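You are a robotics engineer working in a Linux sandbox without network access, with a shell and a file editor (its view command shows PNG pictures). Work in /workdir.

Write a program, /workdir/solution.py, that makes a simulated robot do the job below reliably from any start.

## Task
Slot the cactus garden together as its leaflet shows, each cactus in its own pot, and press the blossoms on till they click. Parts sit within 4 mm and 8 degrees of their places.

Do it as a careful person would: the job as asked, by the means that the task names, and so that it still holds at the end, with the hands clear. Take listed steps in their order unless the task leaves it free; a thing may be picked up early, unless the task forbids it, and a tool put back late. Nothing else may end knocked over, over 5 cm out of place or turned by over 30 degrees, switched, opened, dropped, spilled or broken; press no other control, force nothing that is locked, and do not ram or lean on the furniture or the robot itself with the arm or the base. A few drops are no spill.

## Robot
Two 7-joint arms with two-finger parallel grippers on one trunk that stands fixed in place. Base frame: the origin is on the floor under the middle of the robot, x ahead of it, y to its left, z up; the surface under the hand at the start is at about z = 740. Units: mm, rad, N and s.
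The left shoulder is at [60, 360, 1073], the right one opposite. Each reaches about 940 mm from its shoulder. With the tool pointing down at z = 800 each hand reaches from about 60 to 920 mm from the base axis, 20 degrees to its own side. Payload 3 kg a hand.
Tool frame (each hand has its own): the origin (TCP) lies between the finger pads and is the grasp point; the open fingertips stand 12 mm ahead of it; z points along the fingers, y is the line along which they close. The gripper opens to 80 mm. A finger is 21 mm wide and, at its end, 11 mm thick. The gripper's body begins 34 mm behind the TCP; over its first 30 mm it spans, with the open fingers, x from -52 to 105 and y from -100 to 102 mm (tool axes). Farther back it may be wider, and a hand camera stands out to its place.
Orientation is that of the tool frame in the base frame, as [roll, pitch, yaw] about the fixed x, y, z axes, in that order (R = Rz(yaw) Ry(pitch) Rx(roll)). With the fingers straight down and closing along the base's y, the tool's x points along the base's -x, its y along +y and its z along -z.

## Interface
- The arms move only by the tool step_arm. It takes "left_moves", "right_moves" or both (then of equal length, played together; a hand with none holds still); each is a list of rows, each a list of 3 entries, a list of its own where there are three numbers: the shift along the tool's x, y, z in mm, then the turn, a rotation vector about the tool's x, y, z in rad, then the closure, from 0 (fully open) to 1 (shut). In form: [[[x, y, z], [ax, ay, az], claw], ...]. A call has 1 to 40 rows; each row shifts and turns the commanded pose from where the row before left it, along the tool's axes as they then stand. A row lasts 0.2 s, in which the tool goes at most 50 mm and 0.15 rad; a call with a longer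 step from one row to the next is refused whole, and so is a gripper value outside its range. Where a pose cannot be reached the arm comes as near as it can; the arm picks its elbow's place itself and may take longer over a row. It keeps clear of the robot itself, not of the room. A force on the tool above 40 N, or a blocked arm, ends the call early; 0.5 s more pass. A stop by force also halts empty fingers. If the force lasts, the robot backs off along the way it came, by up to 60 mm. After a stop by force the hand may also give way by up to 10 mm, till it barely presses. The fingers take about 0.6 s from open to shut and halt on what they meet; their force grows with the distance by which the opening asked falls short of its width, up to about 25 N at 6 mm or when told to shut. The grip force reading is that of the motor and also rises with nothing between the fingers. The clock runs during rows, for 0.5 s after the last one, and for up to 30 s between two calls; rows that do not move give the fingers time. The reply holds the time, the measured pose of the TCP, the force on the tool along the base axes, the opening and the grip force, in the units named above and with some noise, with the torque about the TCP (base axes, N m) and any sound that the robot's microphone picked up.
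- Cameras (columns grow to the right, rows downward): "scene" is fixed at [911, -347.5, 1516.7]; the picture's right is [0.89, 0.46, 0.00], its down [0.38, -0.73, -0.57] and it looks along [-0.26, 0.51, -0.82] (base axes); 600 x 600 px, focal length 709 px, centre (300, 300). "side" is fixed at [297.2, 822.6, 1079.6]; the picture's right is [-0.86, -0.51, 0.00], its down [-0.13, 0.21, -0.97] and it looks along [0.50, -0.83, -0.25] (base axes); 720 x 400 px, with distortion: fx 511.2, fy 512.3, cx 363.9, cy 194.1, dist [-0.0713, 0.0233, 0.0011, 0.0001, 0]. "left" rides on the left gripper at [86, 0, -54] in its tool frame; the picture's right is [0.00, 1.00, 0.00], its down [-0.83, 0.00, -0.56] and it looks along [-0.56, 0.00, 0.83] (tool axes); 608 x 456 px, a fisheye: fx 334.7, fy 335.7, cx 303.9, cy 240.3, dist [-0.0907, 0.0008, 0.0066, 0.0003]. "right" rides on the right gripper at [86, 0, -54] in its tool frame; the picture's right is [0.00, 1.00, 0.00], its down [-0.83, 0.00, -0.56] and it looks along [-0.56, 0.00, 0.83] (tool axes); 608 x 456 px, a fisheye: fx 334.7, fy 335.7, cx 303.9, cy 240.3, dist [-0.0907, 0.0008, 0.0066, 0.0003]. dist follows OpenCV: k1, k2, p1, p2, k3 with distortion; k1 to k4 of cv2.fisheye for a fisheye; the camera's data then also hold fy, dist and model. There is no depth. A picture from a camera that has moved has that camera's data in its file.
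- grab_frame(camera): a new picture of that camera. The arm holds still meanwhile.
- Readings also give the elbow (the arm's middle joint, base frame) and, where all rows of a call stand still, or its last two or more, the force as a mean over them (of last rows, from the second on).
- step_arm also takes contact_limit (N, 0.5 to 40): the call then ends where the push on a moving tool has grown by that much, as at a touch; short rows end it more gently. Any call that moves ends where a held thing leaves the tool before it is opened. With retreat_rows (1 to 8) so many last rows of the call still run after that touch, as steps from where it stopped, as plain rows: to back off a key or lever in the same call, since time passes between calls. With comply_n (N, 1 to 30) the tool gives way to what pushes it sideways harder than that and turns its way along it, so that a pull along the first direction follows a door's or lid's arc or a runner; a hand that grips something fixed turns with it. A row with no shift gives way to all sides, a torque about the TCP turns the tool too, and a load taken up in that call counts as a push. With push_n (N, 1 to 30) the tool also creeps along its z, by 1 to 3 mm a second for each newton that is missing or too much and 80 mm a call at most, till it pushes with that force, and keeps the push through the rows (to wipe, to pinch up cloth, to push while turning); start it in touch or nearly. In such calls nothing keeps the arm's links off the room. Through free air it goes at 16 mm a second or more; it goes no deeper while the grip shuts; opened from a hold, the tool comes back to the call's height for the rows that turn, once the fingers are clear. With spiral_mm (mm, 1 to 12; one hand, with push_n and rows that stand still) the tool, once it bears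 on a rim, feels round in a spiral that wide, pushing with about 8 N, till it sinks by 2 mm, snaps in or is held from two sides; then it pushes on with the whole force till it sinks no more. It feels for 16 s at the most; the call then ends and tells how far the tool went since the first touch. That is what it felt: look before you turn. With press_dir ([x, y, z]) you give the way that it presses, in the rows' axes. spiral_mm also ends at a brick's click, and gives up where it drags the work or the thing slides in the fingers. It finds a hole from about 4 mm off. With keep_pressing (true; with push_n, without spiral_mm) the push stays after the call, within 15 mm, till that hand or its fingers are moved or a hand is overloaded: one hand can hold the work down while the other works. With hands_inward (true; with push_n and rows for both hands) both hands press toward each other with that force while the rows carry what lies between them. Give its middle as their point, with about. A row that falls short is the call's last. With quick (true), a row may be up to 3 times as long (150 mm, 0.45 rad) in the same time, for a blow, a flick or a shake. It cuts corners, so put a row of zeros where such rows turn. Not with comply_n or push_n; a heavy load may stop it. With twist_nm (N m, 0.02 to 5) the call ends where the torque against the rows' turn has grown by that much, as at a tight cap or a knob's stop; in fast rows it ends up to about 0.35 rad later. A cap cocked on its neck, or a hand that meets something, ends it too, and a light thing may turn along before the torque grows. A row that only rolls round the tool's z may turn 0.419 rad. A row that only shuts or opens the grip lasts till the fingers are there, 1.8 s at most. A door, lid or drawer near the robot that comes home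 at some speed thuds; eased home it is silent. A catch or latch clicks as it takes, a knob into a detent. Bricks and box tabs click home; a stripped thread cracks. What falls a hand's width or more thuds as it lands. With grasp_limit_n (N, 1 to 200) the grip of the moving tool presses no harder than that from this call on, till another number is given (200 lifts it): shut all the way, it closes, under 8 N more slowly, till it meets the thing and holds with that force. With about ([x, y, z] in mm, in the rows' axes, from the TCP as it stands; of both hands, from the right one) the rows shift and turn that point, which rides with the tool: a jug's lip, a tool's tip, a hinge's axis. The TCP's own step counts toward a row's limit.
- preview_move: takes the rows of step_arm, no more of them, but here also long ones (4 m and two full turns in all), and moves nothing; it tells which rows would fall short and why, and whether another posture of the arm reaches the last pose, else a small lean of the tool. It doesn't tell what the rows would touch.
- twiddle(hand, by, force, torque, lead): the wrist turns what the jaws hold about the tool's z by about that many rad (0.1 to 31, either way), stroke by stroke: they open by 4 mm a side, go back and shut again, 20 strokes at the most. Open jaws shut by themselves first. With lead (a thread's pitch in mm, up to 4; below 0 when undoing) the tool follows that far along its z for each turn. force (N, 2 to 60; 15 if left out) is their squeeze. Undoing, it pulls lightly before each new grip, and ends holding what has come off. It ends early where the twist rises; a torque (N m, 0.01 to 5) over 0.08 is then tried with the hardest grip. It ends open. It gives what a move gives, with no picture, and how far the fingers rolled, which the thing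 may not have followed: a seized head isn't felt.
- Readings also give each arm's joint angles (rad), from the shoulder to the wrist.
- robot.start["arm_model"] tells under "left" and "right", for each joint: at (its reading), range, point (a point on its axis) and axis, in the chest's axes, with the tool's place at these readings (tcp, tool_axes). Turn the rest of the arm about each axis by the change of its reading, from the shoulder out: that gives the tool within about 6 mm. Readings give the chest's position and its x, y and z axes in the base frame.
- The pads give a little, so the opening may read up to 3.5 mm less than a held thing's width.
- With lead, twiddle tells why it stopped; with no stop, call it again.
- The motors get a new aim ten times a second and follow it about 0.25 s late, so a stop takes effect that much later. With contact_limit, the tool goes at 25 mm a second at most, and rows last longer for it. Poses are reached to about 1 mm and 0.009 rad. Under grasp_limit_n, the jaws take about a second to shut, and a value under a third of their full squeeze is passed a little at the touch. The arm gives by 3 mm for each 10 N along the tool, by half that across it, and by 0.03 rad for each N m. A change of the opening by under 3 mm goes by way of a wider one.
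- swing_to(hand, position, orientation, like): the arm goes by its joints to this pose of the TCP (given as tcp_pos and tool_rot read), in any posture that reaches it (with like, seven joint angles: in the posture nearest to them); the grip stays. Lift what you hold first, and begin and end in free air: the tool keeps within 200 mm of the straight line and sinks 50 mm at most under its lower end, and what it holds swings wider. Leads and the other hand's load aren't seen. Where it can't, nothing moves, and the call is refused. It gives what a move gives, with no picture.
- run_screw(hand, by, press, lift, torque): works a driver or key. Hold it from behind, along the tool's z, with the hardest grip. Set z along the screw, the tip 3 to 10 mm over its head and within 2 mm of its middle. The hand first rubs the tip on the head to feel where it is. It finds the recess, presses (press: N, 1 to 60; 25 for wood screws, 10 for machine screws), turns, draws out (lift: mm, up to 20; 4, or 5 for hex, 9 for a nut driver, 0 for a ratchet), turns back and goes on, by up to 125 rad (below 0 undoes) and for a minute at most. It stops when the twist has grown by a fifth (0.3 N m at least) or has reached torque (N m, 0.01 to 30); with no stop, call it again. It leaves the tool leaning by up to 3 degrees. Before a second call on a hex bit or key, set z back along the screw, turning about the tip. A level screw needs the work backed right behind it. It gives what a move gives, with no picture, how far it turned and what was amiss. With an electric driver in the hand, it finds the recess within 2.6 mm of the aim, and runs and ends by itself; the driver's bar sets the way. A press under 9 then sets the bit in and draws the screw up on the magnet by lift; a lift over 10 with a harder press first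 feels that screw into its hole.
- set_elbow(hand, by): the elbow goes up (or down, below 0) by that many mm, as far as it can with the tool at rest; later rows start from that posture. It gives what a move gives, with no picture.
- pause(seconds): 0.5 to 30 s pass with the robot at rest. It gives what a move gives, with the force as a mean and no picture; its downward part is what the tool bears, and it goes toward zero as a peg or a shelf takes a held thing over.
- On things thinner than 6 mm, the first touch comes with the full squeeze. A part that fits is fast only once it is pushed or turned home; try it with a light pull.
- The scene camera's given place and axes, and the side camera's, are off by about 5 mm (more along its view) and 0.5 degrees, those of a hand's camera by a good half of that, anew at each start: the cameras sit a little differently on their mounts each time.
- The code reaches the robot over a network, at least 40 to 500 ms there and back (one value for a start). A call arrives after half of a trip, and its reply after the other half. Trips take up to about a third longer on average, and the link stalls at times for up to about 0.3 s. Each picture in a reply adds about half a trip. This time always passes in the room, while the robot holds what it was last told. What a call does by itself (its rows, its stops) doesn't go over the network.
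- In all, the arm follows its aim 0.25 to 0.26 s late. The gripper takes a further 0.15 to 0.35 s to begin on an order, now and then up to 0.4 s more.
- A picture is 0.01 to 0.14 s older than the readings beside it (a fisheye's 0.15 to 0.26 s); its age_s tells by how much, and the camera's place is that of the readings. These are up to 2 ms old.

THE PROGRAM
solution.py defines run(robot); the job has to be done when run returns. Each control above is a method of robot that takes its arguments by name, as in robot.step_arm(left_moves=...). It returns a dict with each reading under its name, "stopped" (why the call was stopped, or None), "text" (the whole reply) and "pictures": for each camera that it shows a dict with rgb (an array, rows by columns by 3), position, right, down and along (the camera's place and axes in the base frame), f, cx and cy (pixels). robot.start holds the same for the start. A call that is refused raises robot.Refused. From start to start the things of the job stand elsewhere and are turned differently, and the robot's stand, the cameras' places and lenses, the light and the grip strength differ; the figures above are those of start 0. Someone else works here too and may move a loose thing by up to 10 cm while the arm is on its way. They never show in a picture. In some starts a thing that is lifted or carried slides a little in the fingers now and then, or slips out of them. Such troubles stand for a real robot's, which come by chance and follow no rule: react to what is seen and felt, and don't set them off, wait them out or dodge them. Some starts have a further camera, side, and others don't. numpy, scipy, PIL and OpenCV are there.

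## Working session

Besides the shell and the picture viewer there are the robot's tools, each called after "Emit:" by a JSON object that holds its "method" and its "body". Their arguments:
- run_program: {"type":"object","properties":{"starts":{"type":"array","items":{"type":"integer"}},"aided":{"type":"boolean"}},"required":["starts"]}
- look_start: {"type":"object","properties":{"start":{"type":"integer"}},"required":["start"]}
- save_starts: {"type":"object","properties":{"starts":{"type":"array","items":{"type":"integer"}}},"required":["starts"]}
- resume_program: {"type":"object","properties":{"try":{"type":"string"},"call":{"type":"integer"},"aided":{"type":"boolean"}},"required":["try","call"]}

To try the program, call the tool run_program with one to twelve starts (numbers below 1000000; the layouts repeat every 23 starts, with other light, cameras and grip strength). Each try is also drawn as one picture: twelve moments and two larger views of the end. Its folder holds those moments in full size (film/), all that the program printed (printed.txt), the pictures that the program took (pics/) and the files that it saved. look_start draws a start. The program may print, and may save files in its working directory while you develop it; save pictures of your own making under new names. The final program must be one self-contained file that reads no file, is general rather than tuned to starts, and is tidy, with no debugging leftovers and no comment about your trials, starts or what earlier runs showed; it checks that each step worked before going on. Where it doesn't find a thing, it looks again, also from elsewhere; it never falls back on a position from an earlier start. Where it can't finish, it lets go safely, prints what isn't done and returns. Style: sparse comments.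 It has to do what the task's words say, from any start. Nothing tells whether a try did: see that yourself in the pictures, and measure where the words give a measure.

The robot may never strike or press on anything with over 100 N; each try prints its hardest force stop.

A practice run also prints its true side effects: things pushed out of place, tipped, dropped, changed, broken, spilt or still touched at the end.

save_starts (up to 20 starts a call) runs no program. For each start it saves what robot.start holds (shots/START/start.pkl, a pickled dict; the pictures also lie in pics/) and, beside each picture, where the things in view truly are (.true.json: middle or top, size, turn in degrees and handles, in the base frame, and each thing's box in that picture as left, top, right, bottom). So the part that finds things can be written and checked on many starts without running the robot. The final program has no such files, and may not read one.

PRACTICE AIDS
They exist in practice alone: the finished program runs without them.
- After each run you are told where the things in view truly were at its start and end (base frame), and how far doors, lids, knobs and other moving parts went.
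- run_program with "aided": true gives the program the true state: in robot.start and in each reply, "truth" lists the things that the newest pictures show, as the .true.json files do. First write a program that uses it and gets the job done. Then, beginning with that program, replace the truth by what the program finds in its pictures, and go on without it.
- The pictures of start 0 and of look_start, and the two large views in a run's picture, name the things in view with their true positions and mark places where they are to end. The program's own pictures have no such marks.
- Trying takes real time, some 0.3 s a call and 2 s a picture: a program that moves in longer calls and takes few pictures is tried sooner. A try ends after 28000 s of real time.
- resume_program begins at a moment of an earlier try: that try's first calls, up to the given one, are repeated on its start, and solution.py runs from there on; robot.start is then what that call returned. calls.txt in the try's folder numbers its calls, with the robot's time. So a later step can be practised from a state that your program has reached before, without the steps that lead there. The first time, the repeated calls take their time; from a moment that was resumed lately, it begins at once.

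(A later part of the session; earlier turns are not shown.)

```bash
cd /workdir; cat src/h_work.py
```

```text
# ---------------------------------------------------------------- keeping the things in view

SLID = np.r_[4, 0.5, 4, np.radians([1.5, 8, 1.5])]
NUDGED = np.r_[6, 6, 0.5, np.radians([0.3, 0.3, 4])]
ASKEW = np.r_[3, 3, 4, np.radians([5, 6, 4])]
FALLEN = spread(4, 7)
BORNE_OUT, PLAINLY_SEEN = 0.2, 0.27
CLOSER_VIEWS = (-90, 55), (-15, 35), (10, 80), (70, 45)


def sightline(part, hand):
    """The direction along which a view adds most to what the holding hand's camera sees."""
    if part.shape.mask is not None:
        return part.pose[:3, 0]
    return hand[:3, 1] if leaning(part.pose) < 45 else Z


class Watcher(Survey):
    def viewpoints(self, arm, targets, poses, axis):
        """Hand poses whose camera sees each thing's points, clear of the other hand's poses; the best first."""
        other, space, boxes = self.other(arm), self.space(), arm.boxes
        spheres = np.vstack([other.spheres()] + [other.spheres(T) for T in poses if other.slack(T)])
        centre, rated = np.mean([points.mean(0) for points in targets.values()], 0), []
        for azimuth, elevation, distance in lattice(range(0, 360, 20), (20, 30, 42, 58), (170, 215, 270, 340)):
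            T = self.view(arm, centre, azimuth, elevation, distance)
            if arm.slack(T) < 10:
                continue
            own = arm.spheres(T)
            if apart(own, spheres) > 25 and self.wall_room(own) > 30 and space.hand_room(T, arm.width) > 20:
                camera, hands = T @ arm.mount.pose, [(other.pose, other.boxes), (T, boxes)]
                shares = np.array([1 - hidden(camera[:3, 3], points, hands, self.scene, thing).mean()
                                   for thing, points in targets.items()])
                sight = np.prod(shares * np.minimum(shares, 0.4)) ** (1 / len(shares))
                sight *= 0.3 ** sum(np.linalg.norm(camera[:3, 3] - place) < 80 for place in self.blind)
                rated.append((sight * (0.2 + abs(camera[:3, 2] @ axis)) / distance, T))
        return [T for _, T in best_first(rated)]

    def watch(self, arm, things, place, axis, poses=()):
        """Brings the arm's camera to where it sees the things near that place, if it can along the axis."""
        targets = {}
        for thing in things:
            points = act(thing.pose, thing.shape.edges[:, :3])
            distance = np.linalg.norm(points - place, axis=1)
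            near = points[distance < max(45, np.sort(distance)[20])]
            targets[thing] = near[::len(near) // 40 + 1]
        return any(self.travel(arm, T, insist=False) for T in self.viewpoints(arm, targets, list(poses), axis)[:32:2])

    def track(self, pictures, *things):
        """Updates the things, and what they stand on, from pictures taken near them."""
        for thing in things:
            if thing.carrier in self.arms:
                sagged = [shift(*-sag * thing.carrier.pose[2, :3]) for sag in (7, 14, 21)]
                line_up(pictures, [thing], self.scene, thing.carrier.slip, SLID, sagged)
                continue
            family = ancestors(thing)
            line_up(pictures, family, self.scene, family[-1].link, ASKEW if family[-1].strayed else NUDGED)
            for member in family[-2::-1]:
                line_up(pictures, [member], self.scene, member.link, ASKEW if member is thing else member.link.sigma)
        everything = list(dict.fromkeys(t for thing in things for t in ancestors(thing)))
        self.fit(pictures, everything)
        for thing in everything:
            if not thing.carrier:
                thing.link.set(thing.link.pose)
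        keep(self, pictures)

    def confirm(self, pictures, *things, least=BORNE_OUT):
        """Tracks the things; raises Trouble if one of them isn't to be seen where it was thought to be."""
        family = [t for thing in things for t in ancestors(thing)]
        links = [t.link for t in family] + [arm.slip for arm in self.arms]
        before = [(link.pose, link.mean) for link in links]
        self.track(pictures, *things)
        log("  agree", np.array([agreement(pictures, [thing], self.scene, 0.3) for thing in things]))
        missing = [thing for thing in things if agreement(pictures, [thing], self.scene, 0.3) < least]
        for thing in missing:
            thing.missing = True
        if missing:
            self.blind += [picture.pose[:3, 3] for picture in pictures]
            for link, (pose, mean) in zip(links, before):
                link.pose, link.mean = pose, mean
            raise Trouble("the %s is not to be seen in its place" % missing[0].name)

    def glance_round(self, picture):
        """Raises Trouble if the picture shows that something nearby has been moved."""
        eye = picture.pose[:3, 3]
        for thing in self.scene if all(np.linalg.norm(eye - place) > 30 for place in self.blind) else ():
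            if len(thing.shape.edges) and not thing.carrier and np.linalg.norm(thing.pose[:3, 3] - eye) < 300:
                pose = thing.link.pose
                align([picture], [thing], self.scene, thing.link, AT_REST * 0.7)
                share, thing.link.pose = agreement([picture], [thing], self.scene, 0.5), pose
                if share < 0.16:
                    thing.missing = True
                    self.blind.append(eye)
                    raise Trouble("the %s seems to have been moved" % thing.name)

    def whereabouts(self, pictures, thing, centre):
        """The best fits of a thing that may have been moved or have fallen: (quality, pose), the best first."""
        shape, around = thing.shape, scattered(shift(*centre[:2], self.table), (170, 170))
        known = [thing.pose] + [T for T in (thing.origin, thing.aim) if T is not None and thing.strayed]
        results = self.try_places(pictures, thing, known, ASKEW if shape.falls else STANDING)
        if results[0][0] < 0.45:
            relief = Relief(self, thing)
            found = self.seek(pictures, thing, [around], STANDING)
            if shape.falls:
                found += self.seek(pictures, thing, [relief.rested(tumbled(around @ fall)) for fall in shape.falls], FALLEN, True)
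                found += self.seek(pictures, thing, [relief.rested(around)], STANDING)
            for quality, pose in [result for result in found if not shape.falls or relief.bears(result[1])]:
                alike = [pose @ turn("z", a) for a in range(0, 360, 2 * shape.guise or 180)]
                results.append((quality * (0.95 if thing.strayed else 0.8), min(alike, key=lambda T: gap(thing.pose, T)[1])))
        return best_first(results)

    def polish(self, pictures, thing, results):
        """The best fit of a fallen thing near the given ones; one in which it lies level is preferred."""
        rng, middle = np.random.default_rng(0), shift(z=thing.shape.height / 2)
        results = self.try_places(pictures, thing, [pose for _, pose in best_first(results)[:8]], FALLEN * 0.6)
        for _ in range(3):
            shaken = [T @ middle @ twist(rng.normal(size=6) * FALLEN) @ inv(middle) for _, T in results[:4] * 3]
            results = best_first(results[:3] + self.try_places(pictures, thing, shaken, FALLEN))
        pose = results[0][1] @ middle
        axis = np.abs(pose[2, :3]).argmax()
        pose[:3, :3] = Rotation.align_vectors([Z * pose[2, axis]], [pose[:3, axis]])[0].as_matrix() @ pose[:3, :3]
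        quality, pose = self.try_places(pictures, thing, [pose @ inv(middle)], np.r_[3, 3, 3, 0.005 + 0.07 * np.eye(3)[axis]])[0]
        return best_first(results + [(1.1 * quality, pose)])[0]

    def relocate(self, pictures, thing, asides=()):
        """Finds the thing anew, in the pictures or else in further ones along the table. Returns whether it could."""
        def moved(pose):
            return thing.strayed or np.greater(gap(thing.pose, pose), (6, 12)).any()

        for aside in (None, *asides):
            centre = np.r_[thing.pose[:2, 3], self.table + 20] + (aside or 0) * self.things["base"].pose[:3, 1]
            pictures = pictures if aside is None else self.overview(centre, 380)
            results = self.whereabouts(pictures, thing, centre)
            quality, pose = results[0]
            log("  look for", thing.name, aside, np.array([r[0] for r in results[:6]]), pose[:3, 3], round(leaning(pose)))
            if thing.shape.falls and quality > 0.17 and (moved(pose) or quality < PLAINLY_SEEN):
                pictures = pictures + self.overview(act(pose, thing.shape.hull).mean(0), 220, CLOSER_VIEWS)
                results += self.whereabouts(pictures, thing, pose[:3, 3]) if quality < 0.4 else []
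                quality, pose = self.polish(pictures, thing, results)
                log("  closer", quality, pose[:3, 3], round(leaning(pose)))
            if quality > PLAINLY_SEEN and moved(pose):
                thing.strayed = bool(thing.shape.falls) and not (thing.name.endswith("pot") and self.on_table(pose))
                thing.put(pose, spread(1.5, 2) if thing.strayed else AT_REST)
            elif quality > PLAINLY_SEEN:
                thing.put(pose, carrier=thing.carrier)
            keep(self, pictures)
            if quality > PLAINLY_SEEN:
                compare(self, self.robot.truth, [thing.name])
                return True
        return False

    def look_for(self, thing):
        """Searches for the thing, before it for what it stood on, and after it for what it may have struck."""
        def doubtful(other, least):
            return other.carrier not in self.arms and agreement(pictures, [other], self.scene, 0.5) < least

        pictures = self.overview(np.r_[thing.pose[:2, 3], self.table + 30])
        for carrier in ancestors(thing)[:0:-1]:
            if doubtful(carrier, BORNE_OUT):
                self.relocate(pictures, carrier, [0])
        fallen = thing.strayed
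        if not self.relocate(pictures, thing, (0, 200, -200)) and fallen:
            raise Lost("the %s is not to be found" % thing.name)
        thing.missing = False
        for other in sorted(self.scene, key=lambda t: len(t.chain)) if fallen or thing.strayed else ():
            if len(other.shape.edges) and gap(other.pose, thing.pose)[0] < 200 and doubtful(other, 0.15):
                self.relocate(pictures, other)

    def look_in_hand(self, arm):
        """Finds how a part has come to lie in the fingers."""
        part, observer = arm.held, self.other(arm)
        self.travel(arm, raised(arm.pose, max(0, self.table + 200 - arm.pose[2, 3])))
        pictures = [self.picture(arm)]
        for axis in (arm.pose[:3, 1], arm.pose[:3, 0]):
            pictures += [self.picture(observer)] if self.watch(observer, [part], arm.pose[:3, 3], axis) else []
        pads = arm.pose @ turn("x", 90)
        guesses = scattered(pads, (35, 35)) @ inv(pads) @ part.pose
        results = self.try_places(pictures, part, [part.pose], FALLEN) + self.seek(pictures, part, [guesses], FALLEN, True)
        quality, pose = max(results, key=lambda r: r[0])
        log("  in hand", np.array([r[0] for r in results]), between(part.pose, pose) * DEG)
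        keep(self, pictures)
        part.missing = False
        if quality > BORNE_OUT:
            arm.hold(part, pose)
        else:
            self.set_down(arm)

    def set_down(self, arm):
        """Puts the held part back where it came from, or else where there's most room, and lets go."""
        part, space, in_use, relief = arm.held, self.space(), self.stretch(), Relief(self, arm.held)
        grip, middle = inv(arm.pose) @ part.pose, part.shape.height / 2 * Z
        hand = part.origin @ inv(grip)
        attitude = (hand if leaning(hand @ DOWN) < 45 else DOWN) @ grip
        attitude = shift(*-act(attitude, middle)) @ attitude
        places = relief.rested(np.array([self.things["base"].pose @ shift(x, y) @ turn("z", angle) @ attitude for x, y, angle
                                         in lattice(range(-90, 121, 30), range(-300, 301, 30), range(0, 360, 45))]))
        spots = [raised(P, 4) @ inv(grip) for P in places if in_use(act(P, middle)) and P[2, 3] < self.table + 150]
        spots.sort(key=lambda T: relief.clearances(T @ grip).mean() - 2 * space.room(T @ grip, part.shape.boxes, 3)
                   - space.hand_room(raised(T, 20), 80, 40) / 3)
        for T in [part.origin @ inv(grip)] * (not part.strayed) + spots:
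            if space.hand_room(T, arm.width + SPARE) > 1 and arm.slack(T) and self.travel(arm, raised(T, 50)):
                for offset in act(part.pose, ACROSS) - part.pose[:3, 3]:
                    arm.move(shift(*offset + 20 * Z) @ T, 10, contact_limit=8)
                    arm.move(shift(*offset) @ T, 2.5, contact_limit=4)
                    if (arm.reading - T)[2, 3] < 3:
                        break
                arm.held, part.missing, part.strayed = None, True, True
                part.put(part.pose)
                arm.grip(min(arm.width + SPARE, 80))
                arm.move(raised(arm.pose, 60), 10, contact_limit=15)
                raise Trouble("the %s had to be set down" % part.name)
        raise Lost("there's no room to set down the " + part.name)


# ---------------------------------------------------------------- handling the parts


class Builder(Watcher):
    def approach(self, plan, opening):
        """Brings the hand over the part, looking at it on the way. Returns the hand's pose on the part."""
        arm, part, pictures = plan.arm, plan.job.part, []
        T, before = part.pose @ plan.grasp, part.pose

        def look():
            pictures.append(self.picture(arm))
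            self.confirm(pictures[-1:], part)
            self.glance_round(pictures[-1])
            if np.greater(gap(T, part.pose @ plan.grasp), (9, 9)).any():
                raise Trouble("the %s stands otherwise than was thought" % part.name)

        self.park(self.other(arm), [T, raised(T, 100), plan.target])
        arm.grip(80)
        if self.watch(arm, [part], T[:3, 3], sightline(part, T)):
            look()
        arm.grip(opening)
        if not self.travel(arm, raised(part.pose @ plan.grasp, 55)):
            arm.shunned.append(part.pose @ plan.grasp)
            raise Trouble("no way to the " + part.name)
        look()
        self.track(pictures, part)
        log(" pick", between(before, part.pose) * DEG, [agreement([p], [part], self.scene).round(2).item() for p in pictures])
        return part.pose @ plan.grasp

    def slide(self, plan):
        """Draws the part along the table with the fingertips pressed on it."""
        arm, part = plan.arm, plan.job.part
        T = self.approach(plan, 0)
        untouched = arm.move(raised(T, 8), 15, contact_limit=6) and arm.move(raised(T, -10), 1.5, contact_limit=3)
        log(" touch", (arm.reading - T)[:3, 3], untouched)
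        if untouched or (arm.reading - T)[2, 3] > 4:
            arm.shunned.append(T)
            raise Trouble("the fingers missed the top of the " + part.name)
        start = arm.pose
        end = shift(*(plan.target - T)[:2, 3]) @ start
        arm.run([start] * 2 + straight(start, end, 6 if part.strayed else 4), push_n=4, press_dir=(-start[2, :3]).tolist())
< truncated lines 255-300 >
..."base"].pose, []
        across = inv(giver.pose) @ giver.held.pose @ grasp
        for i, rotation in enumerate(Rotation.random(1500, random_state=0).as_matrix()):
            T = shift(base[0, 3] - 70, base[1, 3] * (i % 2), self.table + (220, 260, 300)[i % 3])
            T[:3, :3] = rotation
            poses, upward = [(giver, T), (taker, T @ across)], max(T[2, 2], (T @ across)[2, 2])
            poses += [(arm, U @ shift(z=-100)) for arm, U in poses]
            if upward < 0.3 and all(arm.slack(U) > 12 for arm, U in poses):
                a, b = giver.spheres(T), taker.spheres(T @ across)
                margin = min([apart(a[11:18], b), apart(a, b[11:18]), self.wall_room(a), self.wall_room(b)]
                             + [space.hand_room(U, 80, 50) for _, U in poses]
                             + [space.room(T @ inv(giver.pose) @ giver.held.pose, giver.held.shape.boxes, 50)])
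                if margin > 35:
                    rated.append((30 * upward + T[2, 3] / 10 - min([arm.slack(U) for arm, U in poses] + [25]), T))
        return [T for _, T in sorted(rated, key=lambda r: r[0])]

    def hand_over(self, plan):
        """The planned hand takes the part from the other in the air."""
        taker, giver, part = plan.arm, self.other(plan.arm), plan.job.part
        self.park(taker)
        if not any(self.travel(giver, T) for T in self.meetings(giver, taker, plan.grasp)[:10]):
            raise Trouble("the hands find no place to meet")
        taker.grip(80)
        T, pictures = part.pose @ plan.grasp, [self.picture(giver)]
        for axis in (T[:3, 1], T[:3, 0]):
            pictures += [self.picture(taker)] if self.watch(taker, [part], T[:3, 3], axis) else []
        self.confirm(pictures, part)
        log(" meeting", between(np.eye(4), giver.slip.pose) * DEG)
        planner = Planner(self, plan.job)
        if planner.taking(planner.held[0])(plan) == np.inf:
            raise Trouble("the %s has shifted in the hand" % part.name)
        taker.grip(min(plan.width + SPARE, 80))
        if not self.travel(taker, part.pose @ plan.grasp @ shift(z=-100)):
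            taker.shunned.append(plan.target)
            raise Trouble("no way to the other hand")
        try:
            taker.move(part.pose @ plan.grasp @ shift(z=-45), 15, contact_limit=6)
            taker.run([taker.pose] * 2)
            giver.run([giver.pose])
            self.confirm(pictures[1:] + [self.picture(giver), self.picture(taker)], part)
            T = part.pose @ plan.grasp
            if not (taker.move(T @ shift(z=-30), 10, contact_limit=6) and taker.move(T, 5, contact_limit=4)
                    and taker.run([T] * 2) and taker.close_on(part, plan.width)):
                log(" short by", between(T, taker.reading) * DEG, sound(taker))
                taker.shunned.append(plan.target)
                raise Trouble("the %s hand did not get hold of the %s" % (taker.side, part.name))
        except Trouble:
            taker.grip(min(plan.width + SPARE, 80))
            taker.move(taker.pose @ shift(z=-90), 15, contact_limit=15)
            raise
        pose, giver.held = part.pose, None
        taker.hold(part, pose)
        giver.grip(min(giver.width + SPARE, 80))
        giver.move(giver.pose @ shift(z=-100), 10, contact_limit=15)
        taker.run([taker.pose])
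        self.park(giver, [plan.target])
        self.check_turn(taker)

    def aim(self, plan, height, lead=None):
        """The hand's pose that holds the part so high over its seat."""
        job, attitude = plan.job, plan.ending if lead is None else lead
        return job.host.pose @ plan.seat @ shift(z=height) @ attitude @ inv(job.part.pose) @ plan.arm.pose

    def place(self, plan):
        job, arm, observer = plan.job, plan.arm, self.other(plan.arm)
        job.part.aim = job.host.pose @ plan.seat
        if not self.travel(arm, self.aim(plan, plan.entry + 25)):
            self.park(observer, [plan.target])
            if not self.travel(arm, self.aim(plan, plan.entry + 25)):
                arm.shunned.append(plan.target)
                raise Trouble("no way to the place of the " + job.part.name)
        for _ in range(2):
            self.hover(plan)
            mark(self, "hover " + job.part.name, plan)
            if not arm.reaches(straight(arm.pose, self.aim(plan, 0), 15)):
                log(" observer away")
                self.park(observer, [plan.target])
            if self.insert(plan):
                return self.release(plan)
            arm.move(self.aim(plan, plan.entry + 12, job.lead), 10)
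            arm.hold(job.part, job.part.pose)
        arm.shunned.append(plan.target)
        raise Trouble("the %s won't go in" % job.part.name)

    def hover(self, plan):
        """Lines the part up just over its place, by both cameras."""
        job, arm, observer = plan.job, plan.arm, self.other(plan.arm)
        place = act(job.host.pose @ plan.seat, job.depth * Z)
        poses = [raised(arm.pose, h) for h in (60, -plan.entry / 2, -plan.entry - 20)]
        watching = self.watch(observer, [job.part, job.host], place, sightline(job.part, arm.pose), poses)
        for look in range(5):
            pictures = [self.picture(a) for a in [arm] + [observer] * watching]
            self.confirm(pictures, job.part, job.host)
            log(" slip", between(np.eye(4), arm.slip.pose) * DEG, "off", between(job.host.pose @ plan.seat, job.part.pose) * DEG, watching)
            start, target = arm.pose, self.aim(plan, plan.entry + (3 if look else 5), job.lead)
            if not (arm.move(target, 10, contact_limit=8) and arm.run([target] * 2)):
                if "other arm" in arm.reply["text"]:
                    self.blind.append(pictures[-1].pose[:3, 3])
                    self.park(observer, [plan.target])
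                else:
                    arm.shunned.append(plan.target)
                raise Trouble("the %s hand can't line up the %s" % (arm.side, job.part.name))
            if look and np.less(gap(start, target), (4.5, 2.5)).all():
                return

    def insert(self, plan):
        """Lowers the part; where it meets an edge on the way, it tries a little to each side."""
        job, arm = plan.job, plan.arm
        axes, start = (job.host.pose @ plan.seat)[:3, :3], arm.pose
        ends = [self.aim(plan, 1, job.lead)] * (job.lead is not None) + [self.aim(plan, -3)]
        for offset in job.offsets if job.depth else job.offsets[:1]:
            sunk = max(0, (start - arm.pose)[:3, 3] @ axes[:, 2] - 2.5)
            above = shift(*axes @ (offset - sunk * Z)) @ start
            way = [shift(*axes[:, 2] * 2.5) @ arm.pose, above, above] if offset.any() else [start]
            for T in ends:
                way += straight(way[-1], shift(*axes @ offset) @ T, 1.2 if job.depth < 30 else 2.5, 0.004)
            arm.run(way, contact_limit=4)
            left = (arm.reading - ends[-1])[:3, 3] @ axes[:, 2] - 3
            log(" insert", offset[:2], left, bool(arm.reply["stopped"]), sound(arm))
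            if job.clicks and not job.part.clicked and left < PEG - 2:
                arm.move(shift(*axes @ (offset - 4 * Z)) @ ends[-1], 1.2, contact_limit=14)
                log(" press", (arm.reading - ends[-1])[:3, 3] @ axes[:, 2] - 3, sound(arm))
            if job.part.clicked if job.clicks else left < 2.5:
                return True
            if offset.any() and (start - arm.reading)[:3, 3] @ axes[:, 2] < 0.8:
                break
        return False

    def release(self, plan):
        job, arm, part = plan.job, plan.arm, plan.job.part
        arm.held, part.strayed = None, False
        part.put(job.host.pose @ plan.seat, PLAY if job.depth else AT_REST, job.host)
        arm.grip(release_opening(plan))
        arm.move(raised(arm.pose, 50), 10)
        self.confirm([self.picture(a) for a in self.arms], part, least=PLAINLY_SEEN)
        log(" placed", between(job.host.pose @ plan.seat, part.pose) * DEG)

    def examine(self, job):
        """Takes a closer look, from two sides, at a part that seems to sit not quite right."""
        if self.seated(job) or not self.seated(job, 4):
            return
        part, pictures = job.part, []
        seat = min((job.host.pose @ job.seat @ turn("z", a) for a in job.turns), key=lambda T: gap(T, part.pose)[1])
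        part.put(seat, PLAY, job.host)
        for arm, axis in zip(self.arms, (X, unit(X + Y))):
            self.park(self.other(arm))
            if self.watch(arm, [part, job.host], act(seat, job.depth * Z), seat[:3, :3] @ axis):
                pictures.append(self.picture(arm))
        self.confirm(pictures, part)
        log(" examined", part.name, len(pictures), between(seat, part.pose) * DEG)

    def recover(self):
        """After a mishap the hands rise clear of the things, and what's missing is looked for."""
        for arm in self.arms:
            arm.run([arm.pose] * 3)
            if self.space().hand_room(arm.pose, arm.width) < 15:
                arm.move(raised(arm.pose, 50), 10, contact_limit=15)
            if not arm.held and self.space().hand_room(arm.pose, 80) > 5:
                arm.grip(80)
        for thing in self.scene:
            if thing.missing and thing.carrier in self.arms:
                self.look_in_hand(thing.carrier)
            elif thing.missing:
                self.look_for(thing)

    def seated(self, job, leeway=1):
        part, middle = job.part, shift(z=job.part.shape.height / 2)
        if part.carrier in self.arms or part.missing:
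            return False
        pose = inv(job.host.pose) @ part.pose @ middle
        gaps = np.array([gap(job.seat @ turn("z", angle) @ middle, pose) for angle in job.turns])
        return part.clicked and gaps[0, 0] < 6 * leeway if job.clicks else (gaps / leeway < job.tolerance).all(1).any()

    def advance(self, job, early):
        """Takes the part one stage on; if it's early, only towards a better grasp. Returns whether there was one."""
        part, planner = job.part, Planner(self, job, early)
        barred = any(t.carrier is part for t in self.scene) or any(t.strayed for t in ancestors(job.host))
        plan = not barred and planner.plan() or None
        log(part.name, describe(plan, self), "HELD" * len(planner.held))
        if planner.held and not plan:
            job.slides = max(job.slides - 1, 0)
            self.set_down(part.carrier)
        elif planner.held:
            (self.place if plan.arm is part.carrier else self.hand_over)(plan)
        elif not plan or early and plan.job is job:
            return False
        elif plan.width:
            self.pick(plan)
        else:
            job.slides -= 1
            self.slide(plan)
        return True

    def install(self, job, early=False):
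        """Works on the job till it's done or there's no way on."""
        troubles, mended = 0, 0
        for _ in range(30):
            try:
                if mended < troubles:
                    self.recover()
                    mended = troubles
                self.examine(job)
                if self.seated(job):
                    job.part.strayed = False
                    return job.part.put(job.part.pose, PLAY, job.host)
                if not self.advance(job, early):
                    return
            except Trouble as trouble:
                troubles += 1
                if isinstance(trouble, Lost) or troubles > 10:
                    raise
                print("Trying again:", trouble); log("TROUBLE", trouble)
                mark(self, "trouble")
        raise Lost("too many tries with the " + job.part.name)

    def make_way(self, job, halves):
        """Stands the cactus half that keeps the hand from a pot in the fence's empty block."""
        half = min(halves, key=lambda other: gap(other.part.pose, job.part.pose)[0])
        options = []
        for y in (70, -70):
            aside = Job(half.part, self.things["fence block"], shift(0, y, 6), SLOT_DEPTH, half.grasps)
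            aside.tolerance, plans = (8, 10), Planner(self, aside).direct()
            with supposing([aside]):
                plan = plans and Planner(self, job).plan()
            options += [(plans[0].cost + plan.cost, y, aside)] if plan else []
        if options:
            self.install(min(options)[2])
            self.install(job)

    def build(self, steps):
        """Always works on the first step that isn't done."""
        for job in 2 * steps[1]:
            self.install(job, early=True)
        for _ in range(len(steps) + 6):
            jobs = next(filter(None, ([job for job in jobs if not self.seated(job)] for jobs in steps)), None)
            if not jobs and self.inspect([job for jobs in steps for job in jobs]):
                return
            for job in easiest_order(self, jobs or []):
                self.install(job)
                if job.stops and not self.seated(job):
                    self.make_way(job, steps[2] + steps[3])
                compare(self, self.robot.truth, [job.part.name, 'base'])
                mark(self, job.part.name + ' done')

    def inspect(self, jobs):
        """Looks the garden over from several sides. Returns whether all the jobs are done."""
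        pictures = self.overview(act(self.things["base"].pose, 60 * Z), 270)
        self.track(pictures, self.things["base"])
        for job in jobs:
            line_up(pictures, [job.part], self.scene, job.part.link, ASKEW)
            share = agreement(pictures, [job.part], self.scene, 0.3)
            log(" inspect", job.part.name, share, between(job.host.pose @ job.seat, job.part.pose) * DEG)
            if share < BORNE_OUT:
                self.relocate(pictures, job.part)
        keep(self, pictures)
        for job in jobs:
            with contextlib.suppress(Trouble):
                self.examine(job)
        return all(map(self.seated, jobs))

    def withdraw(self):
        """Lets go of what's still held and takes the hands clear."""
        for arm in self.arms:
            with contextlib.suppress(Trouble, self.robot.Refused):
                if arm.held:
                    self.set_down(arm)
            with contextlib.suppress(Trouble, self.robot.Refused):
                if self.things and self.space().hand_room(arm.pose, arm.width) < 15:
                    arm.move(raised(arm.pose, 50), 10, contact_limit=15)
                if self.things:
                    self.park(arm)


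def run(robot):
    builder, steps = Builder(robot), []
    try:
        builder.survey()
        steps = leaflet_steps(builder.things)
        builder.build(steps)
    except (Trouble, robot.Refused) as trouble:
        print("Can't go on:", trouble)
    builder.withdraw()
    left = [job.part.name for jobs in steps for job in jobs if not builder.seated(job)] if steps else ["everything"]
    print("Not done: " + ", ".join(left) if left else "The cactus garden is complete.")
```

```bash
cd /workdir; sed -n 250,302p src/h_work.py; cat exp/dbg.py exp/e6.py exp/e7.py
```

```text
            arm.shunned.append(T)
            raise Trouble("the fingers missed the top of the " + part.name)
        start = arm.pose
        end = shift(*(plan.target - T)[:2, 3]) @ start
        arm.run([start] * 2 + straight(start, end, 6 if part.strayed else 4), push_n=4, press_dir=(-start[2, :3]).tolist())
        arm.arrive(arm.reading)
        part.put(shift(*(arm.pose - start)[:2, 3]) @ part.pose)
        arm.move(raised(arm.pose, 55), 10)
        before = part.pose
        self.confirm([self.picture(arm)], part)
        log(" slid", between(before, part.pose) * DEG, sound(arm))

    def pick(self, plan):
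        arm, part = plan.arm, plan.job.part
        T = self.approach(plan, min(plan.width + SPARE, 80))
        flat = lies_flat(part)
        if self.space(part).hand_room(T, arm.opening) < -0.5:
            raise Trouble("the %s stands closer to something than was thought" % part.name)
        T = raised(T, -9 * flat)  # the fingertips feel for what a flat part lies on
        if not (arm.move(raised(T, 30), 15) and arm.move(T, 5, contact_limit=6)):
            short = (arm.reading - T)[2, 3]
            log(" short by", (arm.reading - T)[:3, 3], sound(arm))
            if short > 2.5 + 4 * flat:
                arm.shunned.append(T)
                raise Trouble("the fingers met something at the " + part.name)
            T = raised(T, short + (0.6 if flat else 2))
        arm.run([T] * 2)
        if not arm.close_on(part, plan.width):
            arm.shunned.append(T)
            raise Trouble("missed the " + part.name)
        part.origin, part.aim, part.clicked = part.pose, None, False
        arm.hold(part, part.pose)
        up = part.pose[:3, 2] if leaning(part.pose) < 20 else Z
        if not arm.move(shift(*up * 25) @ arm.pose, 5, contact_limit=10):
            raise Trouble("the %s did not come free" % part.name)
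        arm.move(raised(arm.pose, 25), 20)
        self.check_turn(arm)

    def check_turn(self, arm):
        """A pot or blossom may have turned as the fingers closed on it."""
        part = arm.held
        if part.shape.guise:
            places, before = [part.pose @ turn("z", f * part.shape.guise) for f in np.linspace(-0.53, 0.53, 9)], part.pose
            sigma = np.r_[np.array([0.16, 0.16, 0.06]) * part.shape.height, np.radians([2, 2, 6])]
            results = self.try_places([self.picture(arm)], part, places, sigma)
            arm.hold(part, max(results, key=lambda r: r[0] * (1 - min(gap(before, r[1])[1], 10) / 60))[1])
            log(" in hand", arm.width, between(before, part.pose) * DEG, np.array([r[0] for r in results[:5]]))

    def meetings(self, giver, taker, grasp):
        """Poses of the giving hand, over the table, at which the other can come at the part; the best first."""
        space, base, rated = self.space(), self.things["base"].pose, []
        across = inv(giver.pose) @ giver.held.pose @ grasp
        for i, rotation in enumerate(Rotation.random(1500, random_state=0).as_matrix()):
import pickle, time, os, traceback
np.set_printoptions(precision=2, suppress=True, linewidth=200)
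DEG = np.r_[1, 1, 1, 57.3, 57.3, 57.3]
CALLS = [0]
def log(*a):
    with open('log.txt', 'a') as f: print(file=f, *[round(float(x), 2) if isinstance(x, (float, np.floating)) else np.array(x, float) if isinstance(x, tuple) else x for x in a])
TRUE = {'base': 'garden base', 'fence': 'picket fence', 'sign': 'yellow sign'}
def true_name(n):
    if n.startswith(('broad', 'pegged')) and 'rack' not in n: return n + ' cactus half'
    if n.startswith('blossom'): return 'pink blossom'
    return TRUE.get(n, n)
def compare(cell, truth, names=None):
    if not truth: return
    out = []
    for t in cell.scene:
        c = [x for x in truth if x['name'] == true_name(t.name)]
        if not c or names and t.name not in names: continue
        h = t.shape.boxes[:, 1, 2].max()
        p = act(t.pose, np.array([0, 0, h / 2]))
        if leaning(t.pose) > 5:
            x = min(c, key=lambda x: np.linalg.norm(p - x['centre']))
            out.append('%s %s lean %.0f true %s at %s' % (t.name, np.round(p - x['centre'], 1), leaning(t.pose), x['tilt'], x['centre'])); continue
        x = min(c, key=lambda x: np.linalg.norm(p - x['centre']))
        m = 60 if 'blossom' in t.name else 180
        out.append('%s %s %.1f%s' % (t.name, np.round(p - x['centre'], 1), (heading(t.pose) - x['yaw'] - 90 + m / 2) % m - m / 2, ' tilt %d' % x['tilt'] if x['tilt'] else ''))
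    log('; '.join(out))
_shapes = {}
def shape_for(n):
    n = 'leaflet' if 'leaflet' in n else 'blossom' if 'blossom' in n else n
    if n not in _shapes:
        _shapes[n] = (board_shape() if n == 'base' else neighbour_shape() if n == 'other kit' else leaflet_shape() if n == 'leaflet' else block_shape(36, 230, 16) if n == 'fence block'
            else block_shape(210, 80, 22) if n == 'broad rack' else block_shape(170, 116, 22) if n == 'pegged rack'
            else plate_shape(n, 'white', 10) if n == 'fence' else plate_shape(n, 'yellow', 10) if n == 'sign' else blossom_shape() if n == 'blossom'
            else pot_shape(n.split()[0]) if n.endswith('pot') else plate_shape(n, n.split()[1], 24))
    return _shapes[n]
def link_state(l): return (l.pose, l.mean, l.sigma)
def link_from(s):
    l = Link(s[1], s[2]); l.pose = s[0]; return l
def state_of(cell):
    key = {id(t): n for n, t in cell.things.items()}
    key.update({id(a): a.side for a in cell.arms})
    return dict(things={n: (link_state(t.link), key.get(id(t.carrier))) for n, t in cell.things.items()},
                flags={n: (t.origin, t.aim, t.missing, t.strayed, t.clicked) for n, t in cell.things.items()},
                arms=[dict(link=link_state(a.link), slip=link_state(a.slip), mount=link_state(a.mount), opening=a.opening, held=key.get(id(a.held)),
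                           reply={k: v for k, v in a.reply.items() if k != 'pictures'}) for a in cell.arms],
                table=cell.table, wall=cell.wall, call=CALLS[0])
def restore(cell, s):
    cell.things = {n: Thing('leaflet' if 'leaflet' in n else n, shape_for(n)) for n in s['things']}
    by = dict(cell.things, left=cell.arms[0], right=cell.arms[1])
    for n, (l, c) in s['things'].items():
        cell.things[n].link, cell.things[n].carrier = link_from(l), by.get(c)
    for n, fl in s.get('flags', {}).items():
        t = cell.things[n]; t.origin, t.aim, t.missing, t.strayed, t.clicked = fl
    for a, d in zip(cell.arms, s['arms']):
        a.link, a.slip, a.mount, a.opening, a.held, a.reply = link_from(d['link']), link_from(d['slip']), link_from(d['mount']), d['opening'], by.get(d['held']), d['reply']
    cell.table, cell.wall = s['table'], s['wall']
def mark(cell, name, plan=None):
    s = state_of(cell); s['name'] = name
    if plan: s['plan'] = dict(arm=plan.arm.side, grasp=plan.grasp, width=plan.width, seat=plan.seat, ending=plan.ending, stop=plan.job.depth == 0)
    pickle.dump(s, open('mark_%04d.pkl' % CALLS[0], 'wb'))
    log('#%d %s t=%.0f cpu=%.0f' % (CALLS[0], name, max(a.reply['t'] for a in cell.arms), time.process_time()))
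def keep(cell, pictures):
    s = state_of(cell)
    s['pics'] = [dict(data={k: v for k, v in p.data.items()}, hand=link_state(p.chain[0]), now=any(p.chain[0] is a.link for a in cell.arms), arm=int(p.chain[1] is cell.arms[1].mount), hands=p.hands) for p in pictures]
    pickle.dump(s, open('fit_%04d.pkl' % CALLS[0], 'wb'))
class Counted:
    def __init__(s, robot, start=None):
        s.robot, s.Refused, s.start, s.last, s.truth = robot, robot.Refused, start or robot.start, None, robot.start.get('truth')
        s.seen = {}
        pickle.dump(s.start, open('start.pkl', 'wb'))
    def __getattr__(s, name):
        def call(**k):
            CALLS[0] += 1
            s.last = r = getattr(s.robot, name)(**k)
            s.truth = r.get('truth') or s.truth
            for t in r.get('truth') or []:
                key = t['name']
                if key == 'pink blossom':
                    known = s.seen.setdefault(key, [])
                    if not any(np.linalg.norm(np.array(o['centre']) - t['centre']) < 3 for o in known):
                        known.append(t)
                        with open('moves.txt', 'a') as f: f.write('%d %s %s yaw %s tilt %s\n' % (CALLS[0], key, t['centre'], t['yaw'], t['tilt']))
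                    continue
                old = s.seen.get(key)
                if old is None or np.linalg.norm(np.array(old['centre']) - t['centre']) > 3 or abs(old['tilt'] - t['tilt']) > 5:
                    s.seen[key] = t
                    with open('moves.txt', 'a') as f: f.write('%d %s %s yaw %s tilt %s%s\n' % (CALLS[0], key, t['centre'], t['yaw'], t['tilt'], '' if old else ' FIRST'))
            for a in getattr(s, 'cell', None).arms if s.__dict__.get('cell') else ():
                c = [t for t in r.get('truth') or [] if a.held and t['name'] == true_name(a.held.name)]
                if c and a.side + '_tcp_pos' in r:
                    T = shift(*r[a.side + '_tcp_pos']); T[:3, :3] = Rotation.from_euler('xyz', r[a.side + '_tool_rot']).as_matrix()
                    p = min((act(inv(T), np.array(t['centre'])) for t in c), key=np.linalg.norm)
                    old = s.seen.get('hand' + a.side)
                    if old and old[0] is a.slip and np.linalg.norm(p - old[1]) > 3: log('  TRUE SLIDE', CALLS[0], a.held.name, p - old[1], r[a.side + '_gripper_width'])
                    if not old or old[0] is not a.slip or np.linalg.norm(p - old[1]) > 3: s.seen['hand' + a.side] = (a.slip, p)
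            with open('replies.txt', 'a') as f:
                rows = k.get('left_moves') or k.get('right_moves') or []
                f.write('%d %s %s n=%d %s\n   %s\n' % (CALLS[0], name, 'L' if 'left_moves' in k else 'R' if 'right_moves' in k else '', len(rows), {a: b for a, b in k.items() if 'moves' not in a}, r['text'].replace('\n', ' | ')))
            return r
        return call
def resumed(robot, folder, call, cls=None):
    start = pickle.load(open('/workdir/runs/%s/start.pkl' % folder, 'rb'))
    cell = (cls or Builder)(Counted(robot, start))
    f = '/workdir/runs/%s/mark_%04d.pkl' % (folder, call)
    s = pickle.load(open(f if os.path.exists(f) else f.replace('mark_', 'fit_'), 'rb'))
    restore(cell, s); CALLS[0] = call
    return cell, s
def plan_from(cell, job, s):
    p = s['plan']
    return Plan(0, job, cell.arms[p['arm'] == 'right'], p['grasp'], p['width'], p['seat'], p['ending'])
def describe(p, c):
    if p is None: return 'NONE'
    job = p.job
    T = job.host.pose @ p.seat @ p.ending @ p.grasp; sp = c.space(job.part)
    r0 = min(sp.hand_room(raised(job.part.pose @ p.grasp, h), p.width + SPARE) for h in (0, 12, 25, 45)); r1 = min(sp.hand_room(raised(T, h), release_opening(p)) for h in (0, 12, 25, 45))
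    return '%s w%d t%d y%d e%d/%d r%d,%d s%d,%d c%.0f' % (p.arm.side[0], p.width, np.degrees(np.arccos(-T[2, 2])), heading(T @ DOWN), gap(p.ending, np.eye(4))[1], p.ending[2, 3], r0, r1, p.arm.slack(job.part.pose @ p.grasp), p.arm.slack(T), p.cost) + (' SLIDE %s' % (inv(job.host.pose) @ job.part.pose - job.seat)[:2, 3].round().astype(int).__neg__() if not p.width else ' @%s/%d' % (job.seat[:2, 3].astype(int), heading(job.seat)) if job.depth == 0 else '')
def sound(arm):
    return ' '.join(l for l in arm.reply['text'].split('\n') if not l.startswith(('left', 'right', 'chest', 't:', 'stopped', 'truth')))[:200]
def DEBUG_APART(arm, target):
    import gc
    cell = [o for o in gc.get_objects() if isinstance(o, Cell)][0]
    a, b, o = arm.angles, arm.joints.posture(target), cell.other(arm).spheres()
    return np.array([apart(arm.joints.spheres(a + f * (b - a)), o) for f in np.linspace(0, 1, 6)]).round(), np.degrees(b).round()
_run, _Builder = run, Builder
def run(robot):
    import resource
    global Builder
    robot = Counted(robot)
    class Builder(_Builder):
        def survey(self):
            robot.cell = self
            keep(self, super().survey())
            compare(self, robot.start.get('truth'))
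            mark(self, 'surveyed')
        def place(self, plan):
            arm, part = plan.arm, plan.job.part
            kind = [k for k in TODO if k in part.name]
            if kind:
                TODO.remove(kind[0])
                f = RNG.uniform(0.25, 0.9); goal = self.aim(plan, plan.entry + 25)
                T = arm.pose.copy() if f < 0.5 else goal.copy()
                T[:3, 3] = (1 - f) * arm.pose[:3, 3] + f * goal[:3, 3] + RNG.normal(size=3) * 10
                T[2, 3] = max(arm.pose[2, 3], goal[2, 3]) + RNG.uniform(0, 25)
                while self.space().room(raised(T @ inv(arm.pose) @ part.pose, -10), part.shape.boxes) < 12 or self.space().hand_room(T, 80) < 15: T = raised(T, 10)
                if ROOMY:
                    sp, base, in_use, spots = self.space(), self.things['base'].pose, self.stretch(), []
                    for x, y in lattice(range(-60, 121, 15), range(-300, 301, 15)):
                        U = base @ shift(x, y, 30)
                        if in_use(U[:3, 3]) and abs(y) > 120 and x < 60: spots.append((Space([t for t in self.scene if t is not part and act(t.pose, t.shape.hull)[:, 2].max() > 775], -np.inf).room(U, np.array([[(0, 0, 0), (0, 0, 60.)]]), 110) + RNG.uniform(0, 15), U))
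                    for _, U in sorted(spots, key=lambda s: -s[0])[:60]:
                        T = shift(*U[:2, 3] - arm.pose[:2, 3]) @ arm.pose @ turn('x', RNG.normal() * 15) @ turn('y', RNG.normal() * 15)
                        T[2, 3] = 780
                        while sp.room(raised(T @ inv(arm.pose) @ part.pose, -10), part.shape.boxes) < 20 or sp.hand_room(T, 80) < 20: T = raised(T, 10)
                        if arm.slack(T) > 10 and self.route(arm, T, 0, True): break
                ok = self.travel(arm, T)
                log('INJECT', part.name, ok, T[:3, 3])
                arm.opening = min(80, arm.width + 10)
                robot.step_arm(**arm.rows([arm.pose] * 5))
                arm.grip(0)
            super().place(plan)
    RNG = np.random.default_rng(int(abs(robot.start['left_tcp_pos'][0] * robot.start['right_tcp_pos'][1]) * 10) + SEED)
    TODO = list(DROPS(RNG))
    try:
        _run(robot)
    except Exception as e:
        log(traceback.format_exc()); print('FAILED', repr(e)[:200])
    print('calls', CALLS[0], 'rss', resource.getrusage(0).ru_maxrss // 1000, 'cpu', round(time.process_time()))
SEED = ROOMY = 0
def DROPS(rng): return []
SEED, ROOMY = 0, 1
def DROPS(rng): return ['pot', 'broad', 'broad', 'pegged', 'blossom', 'blossom', 'sign']
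```

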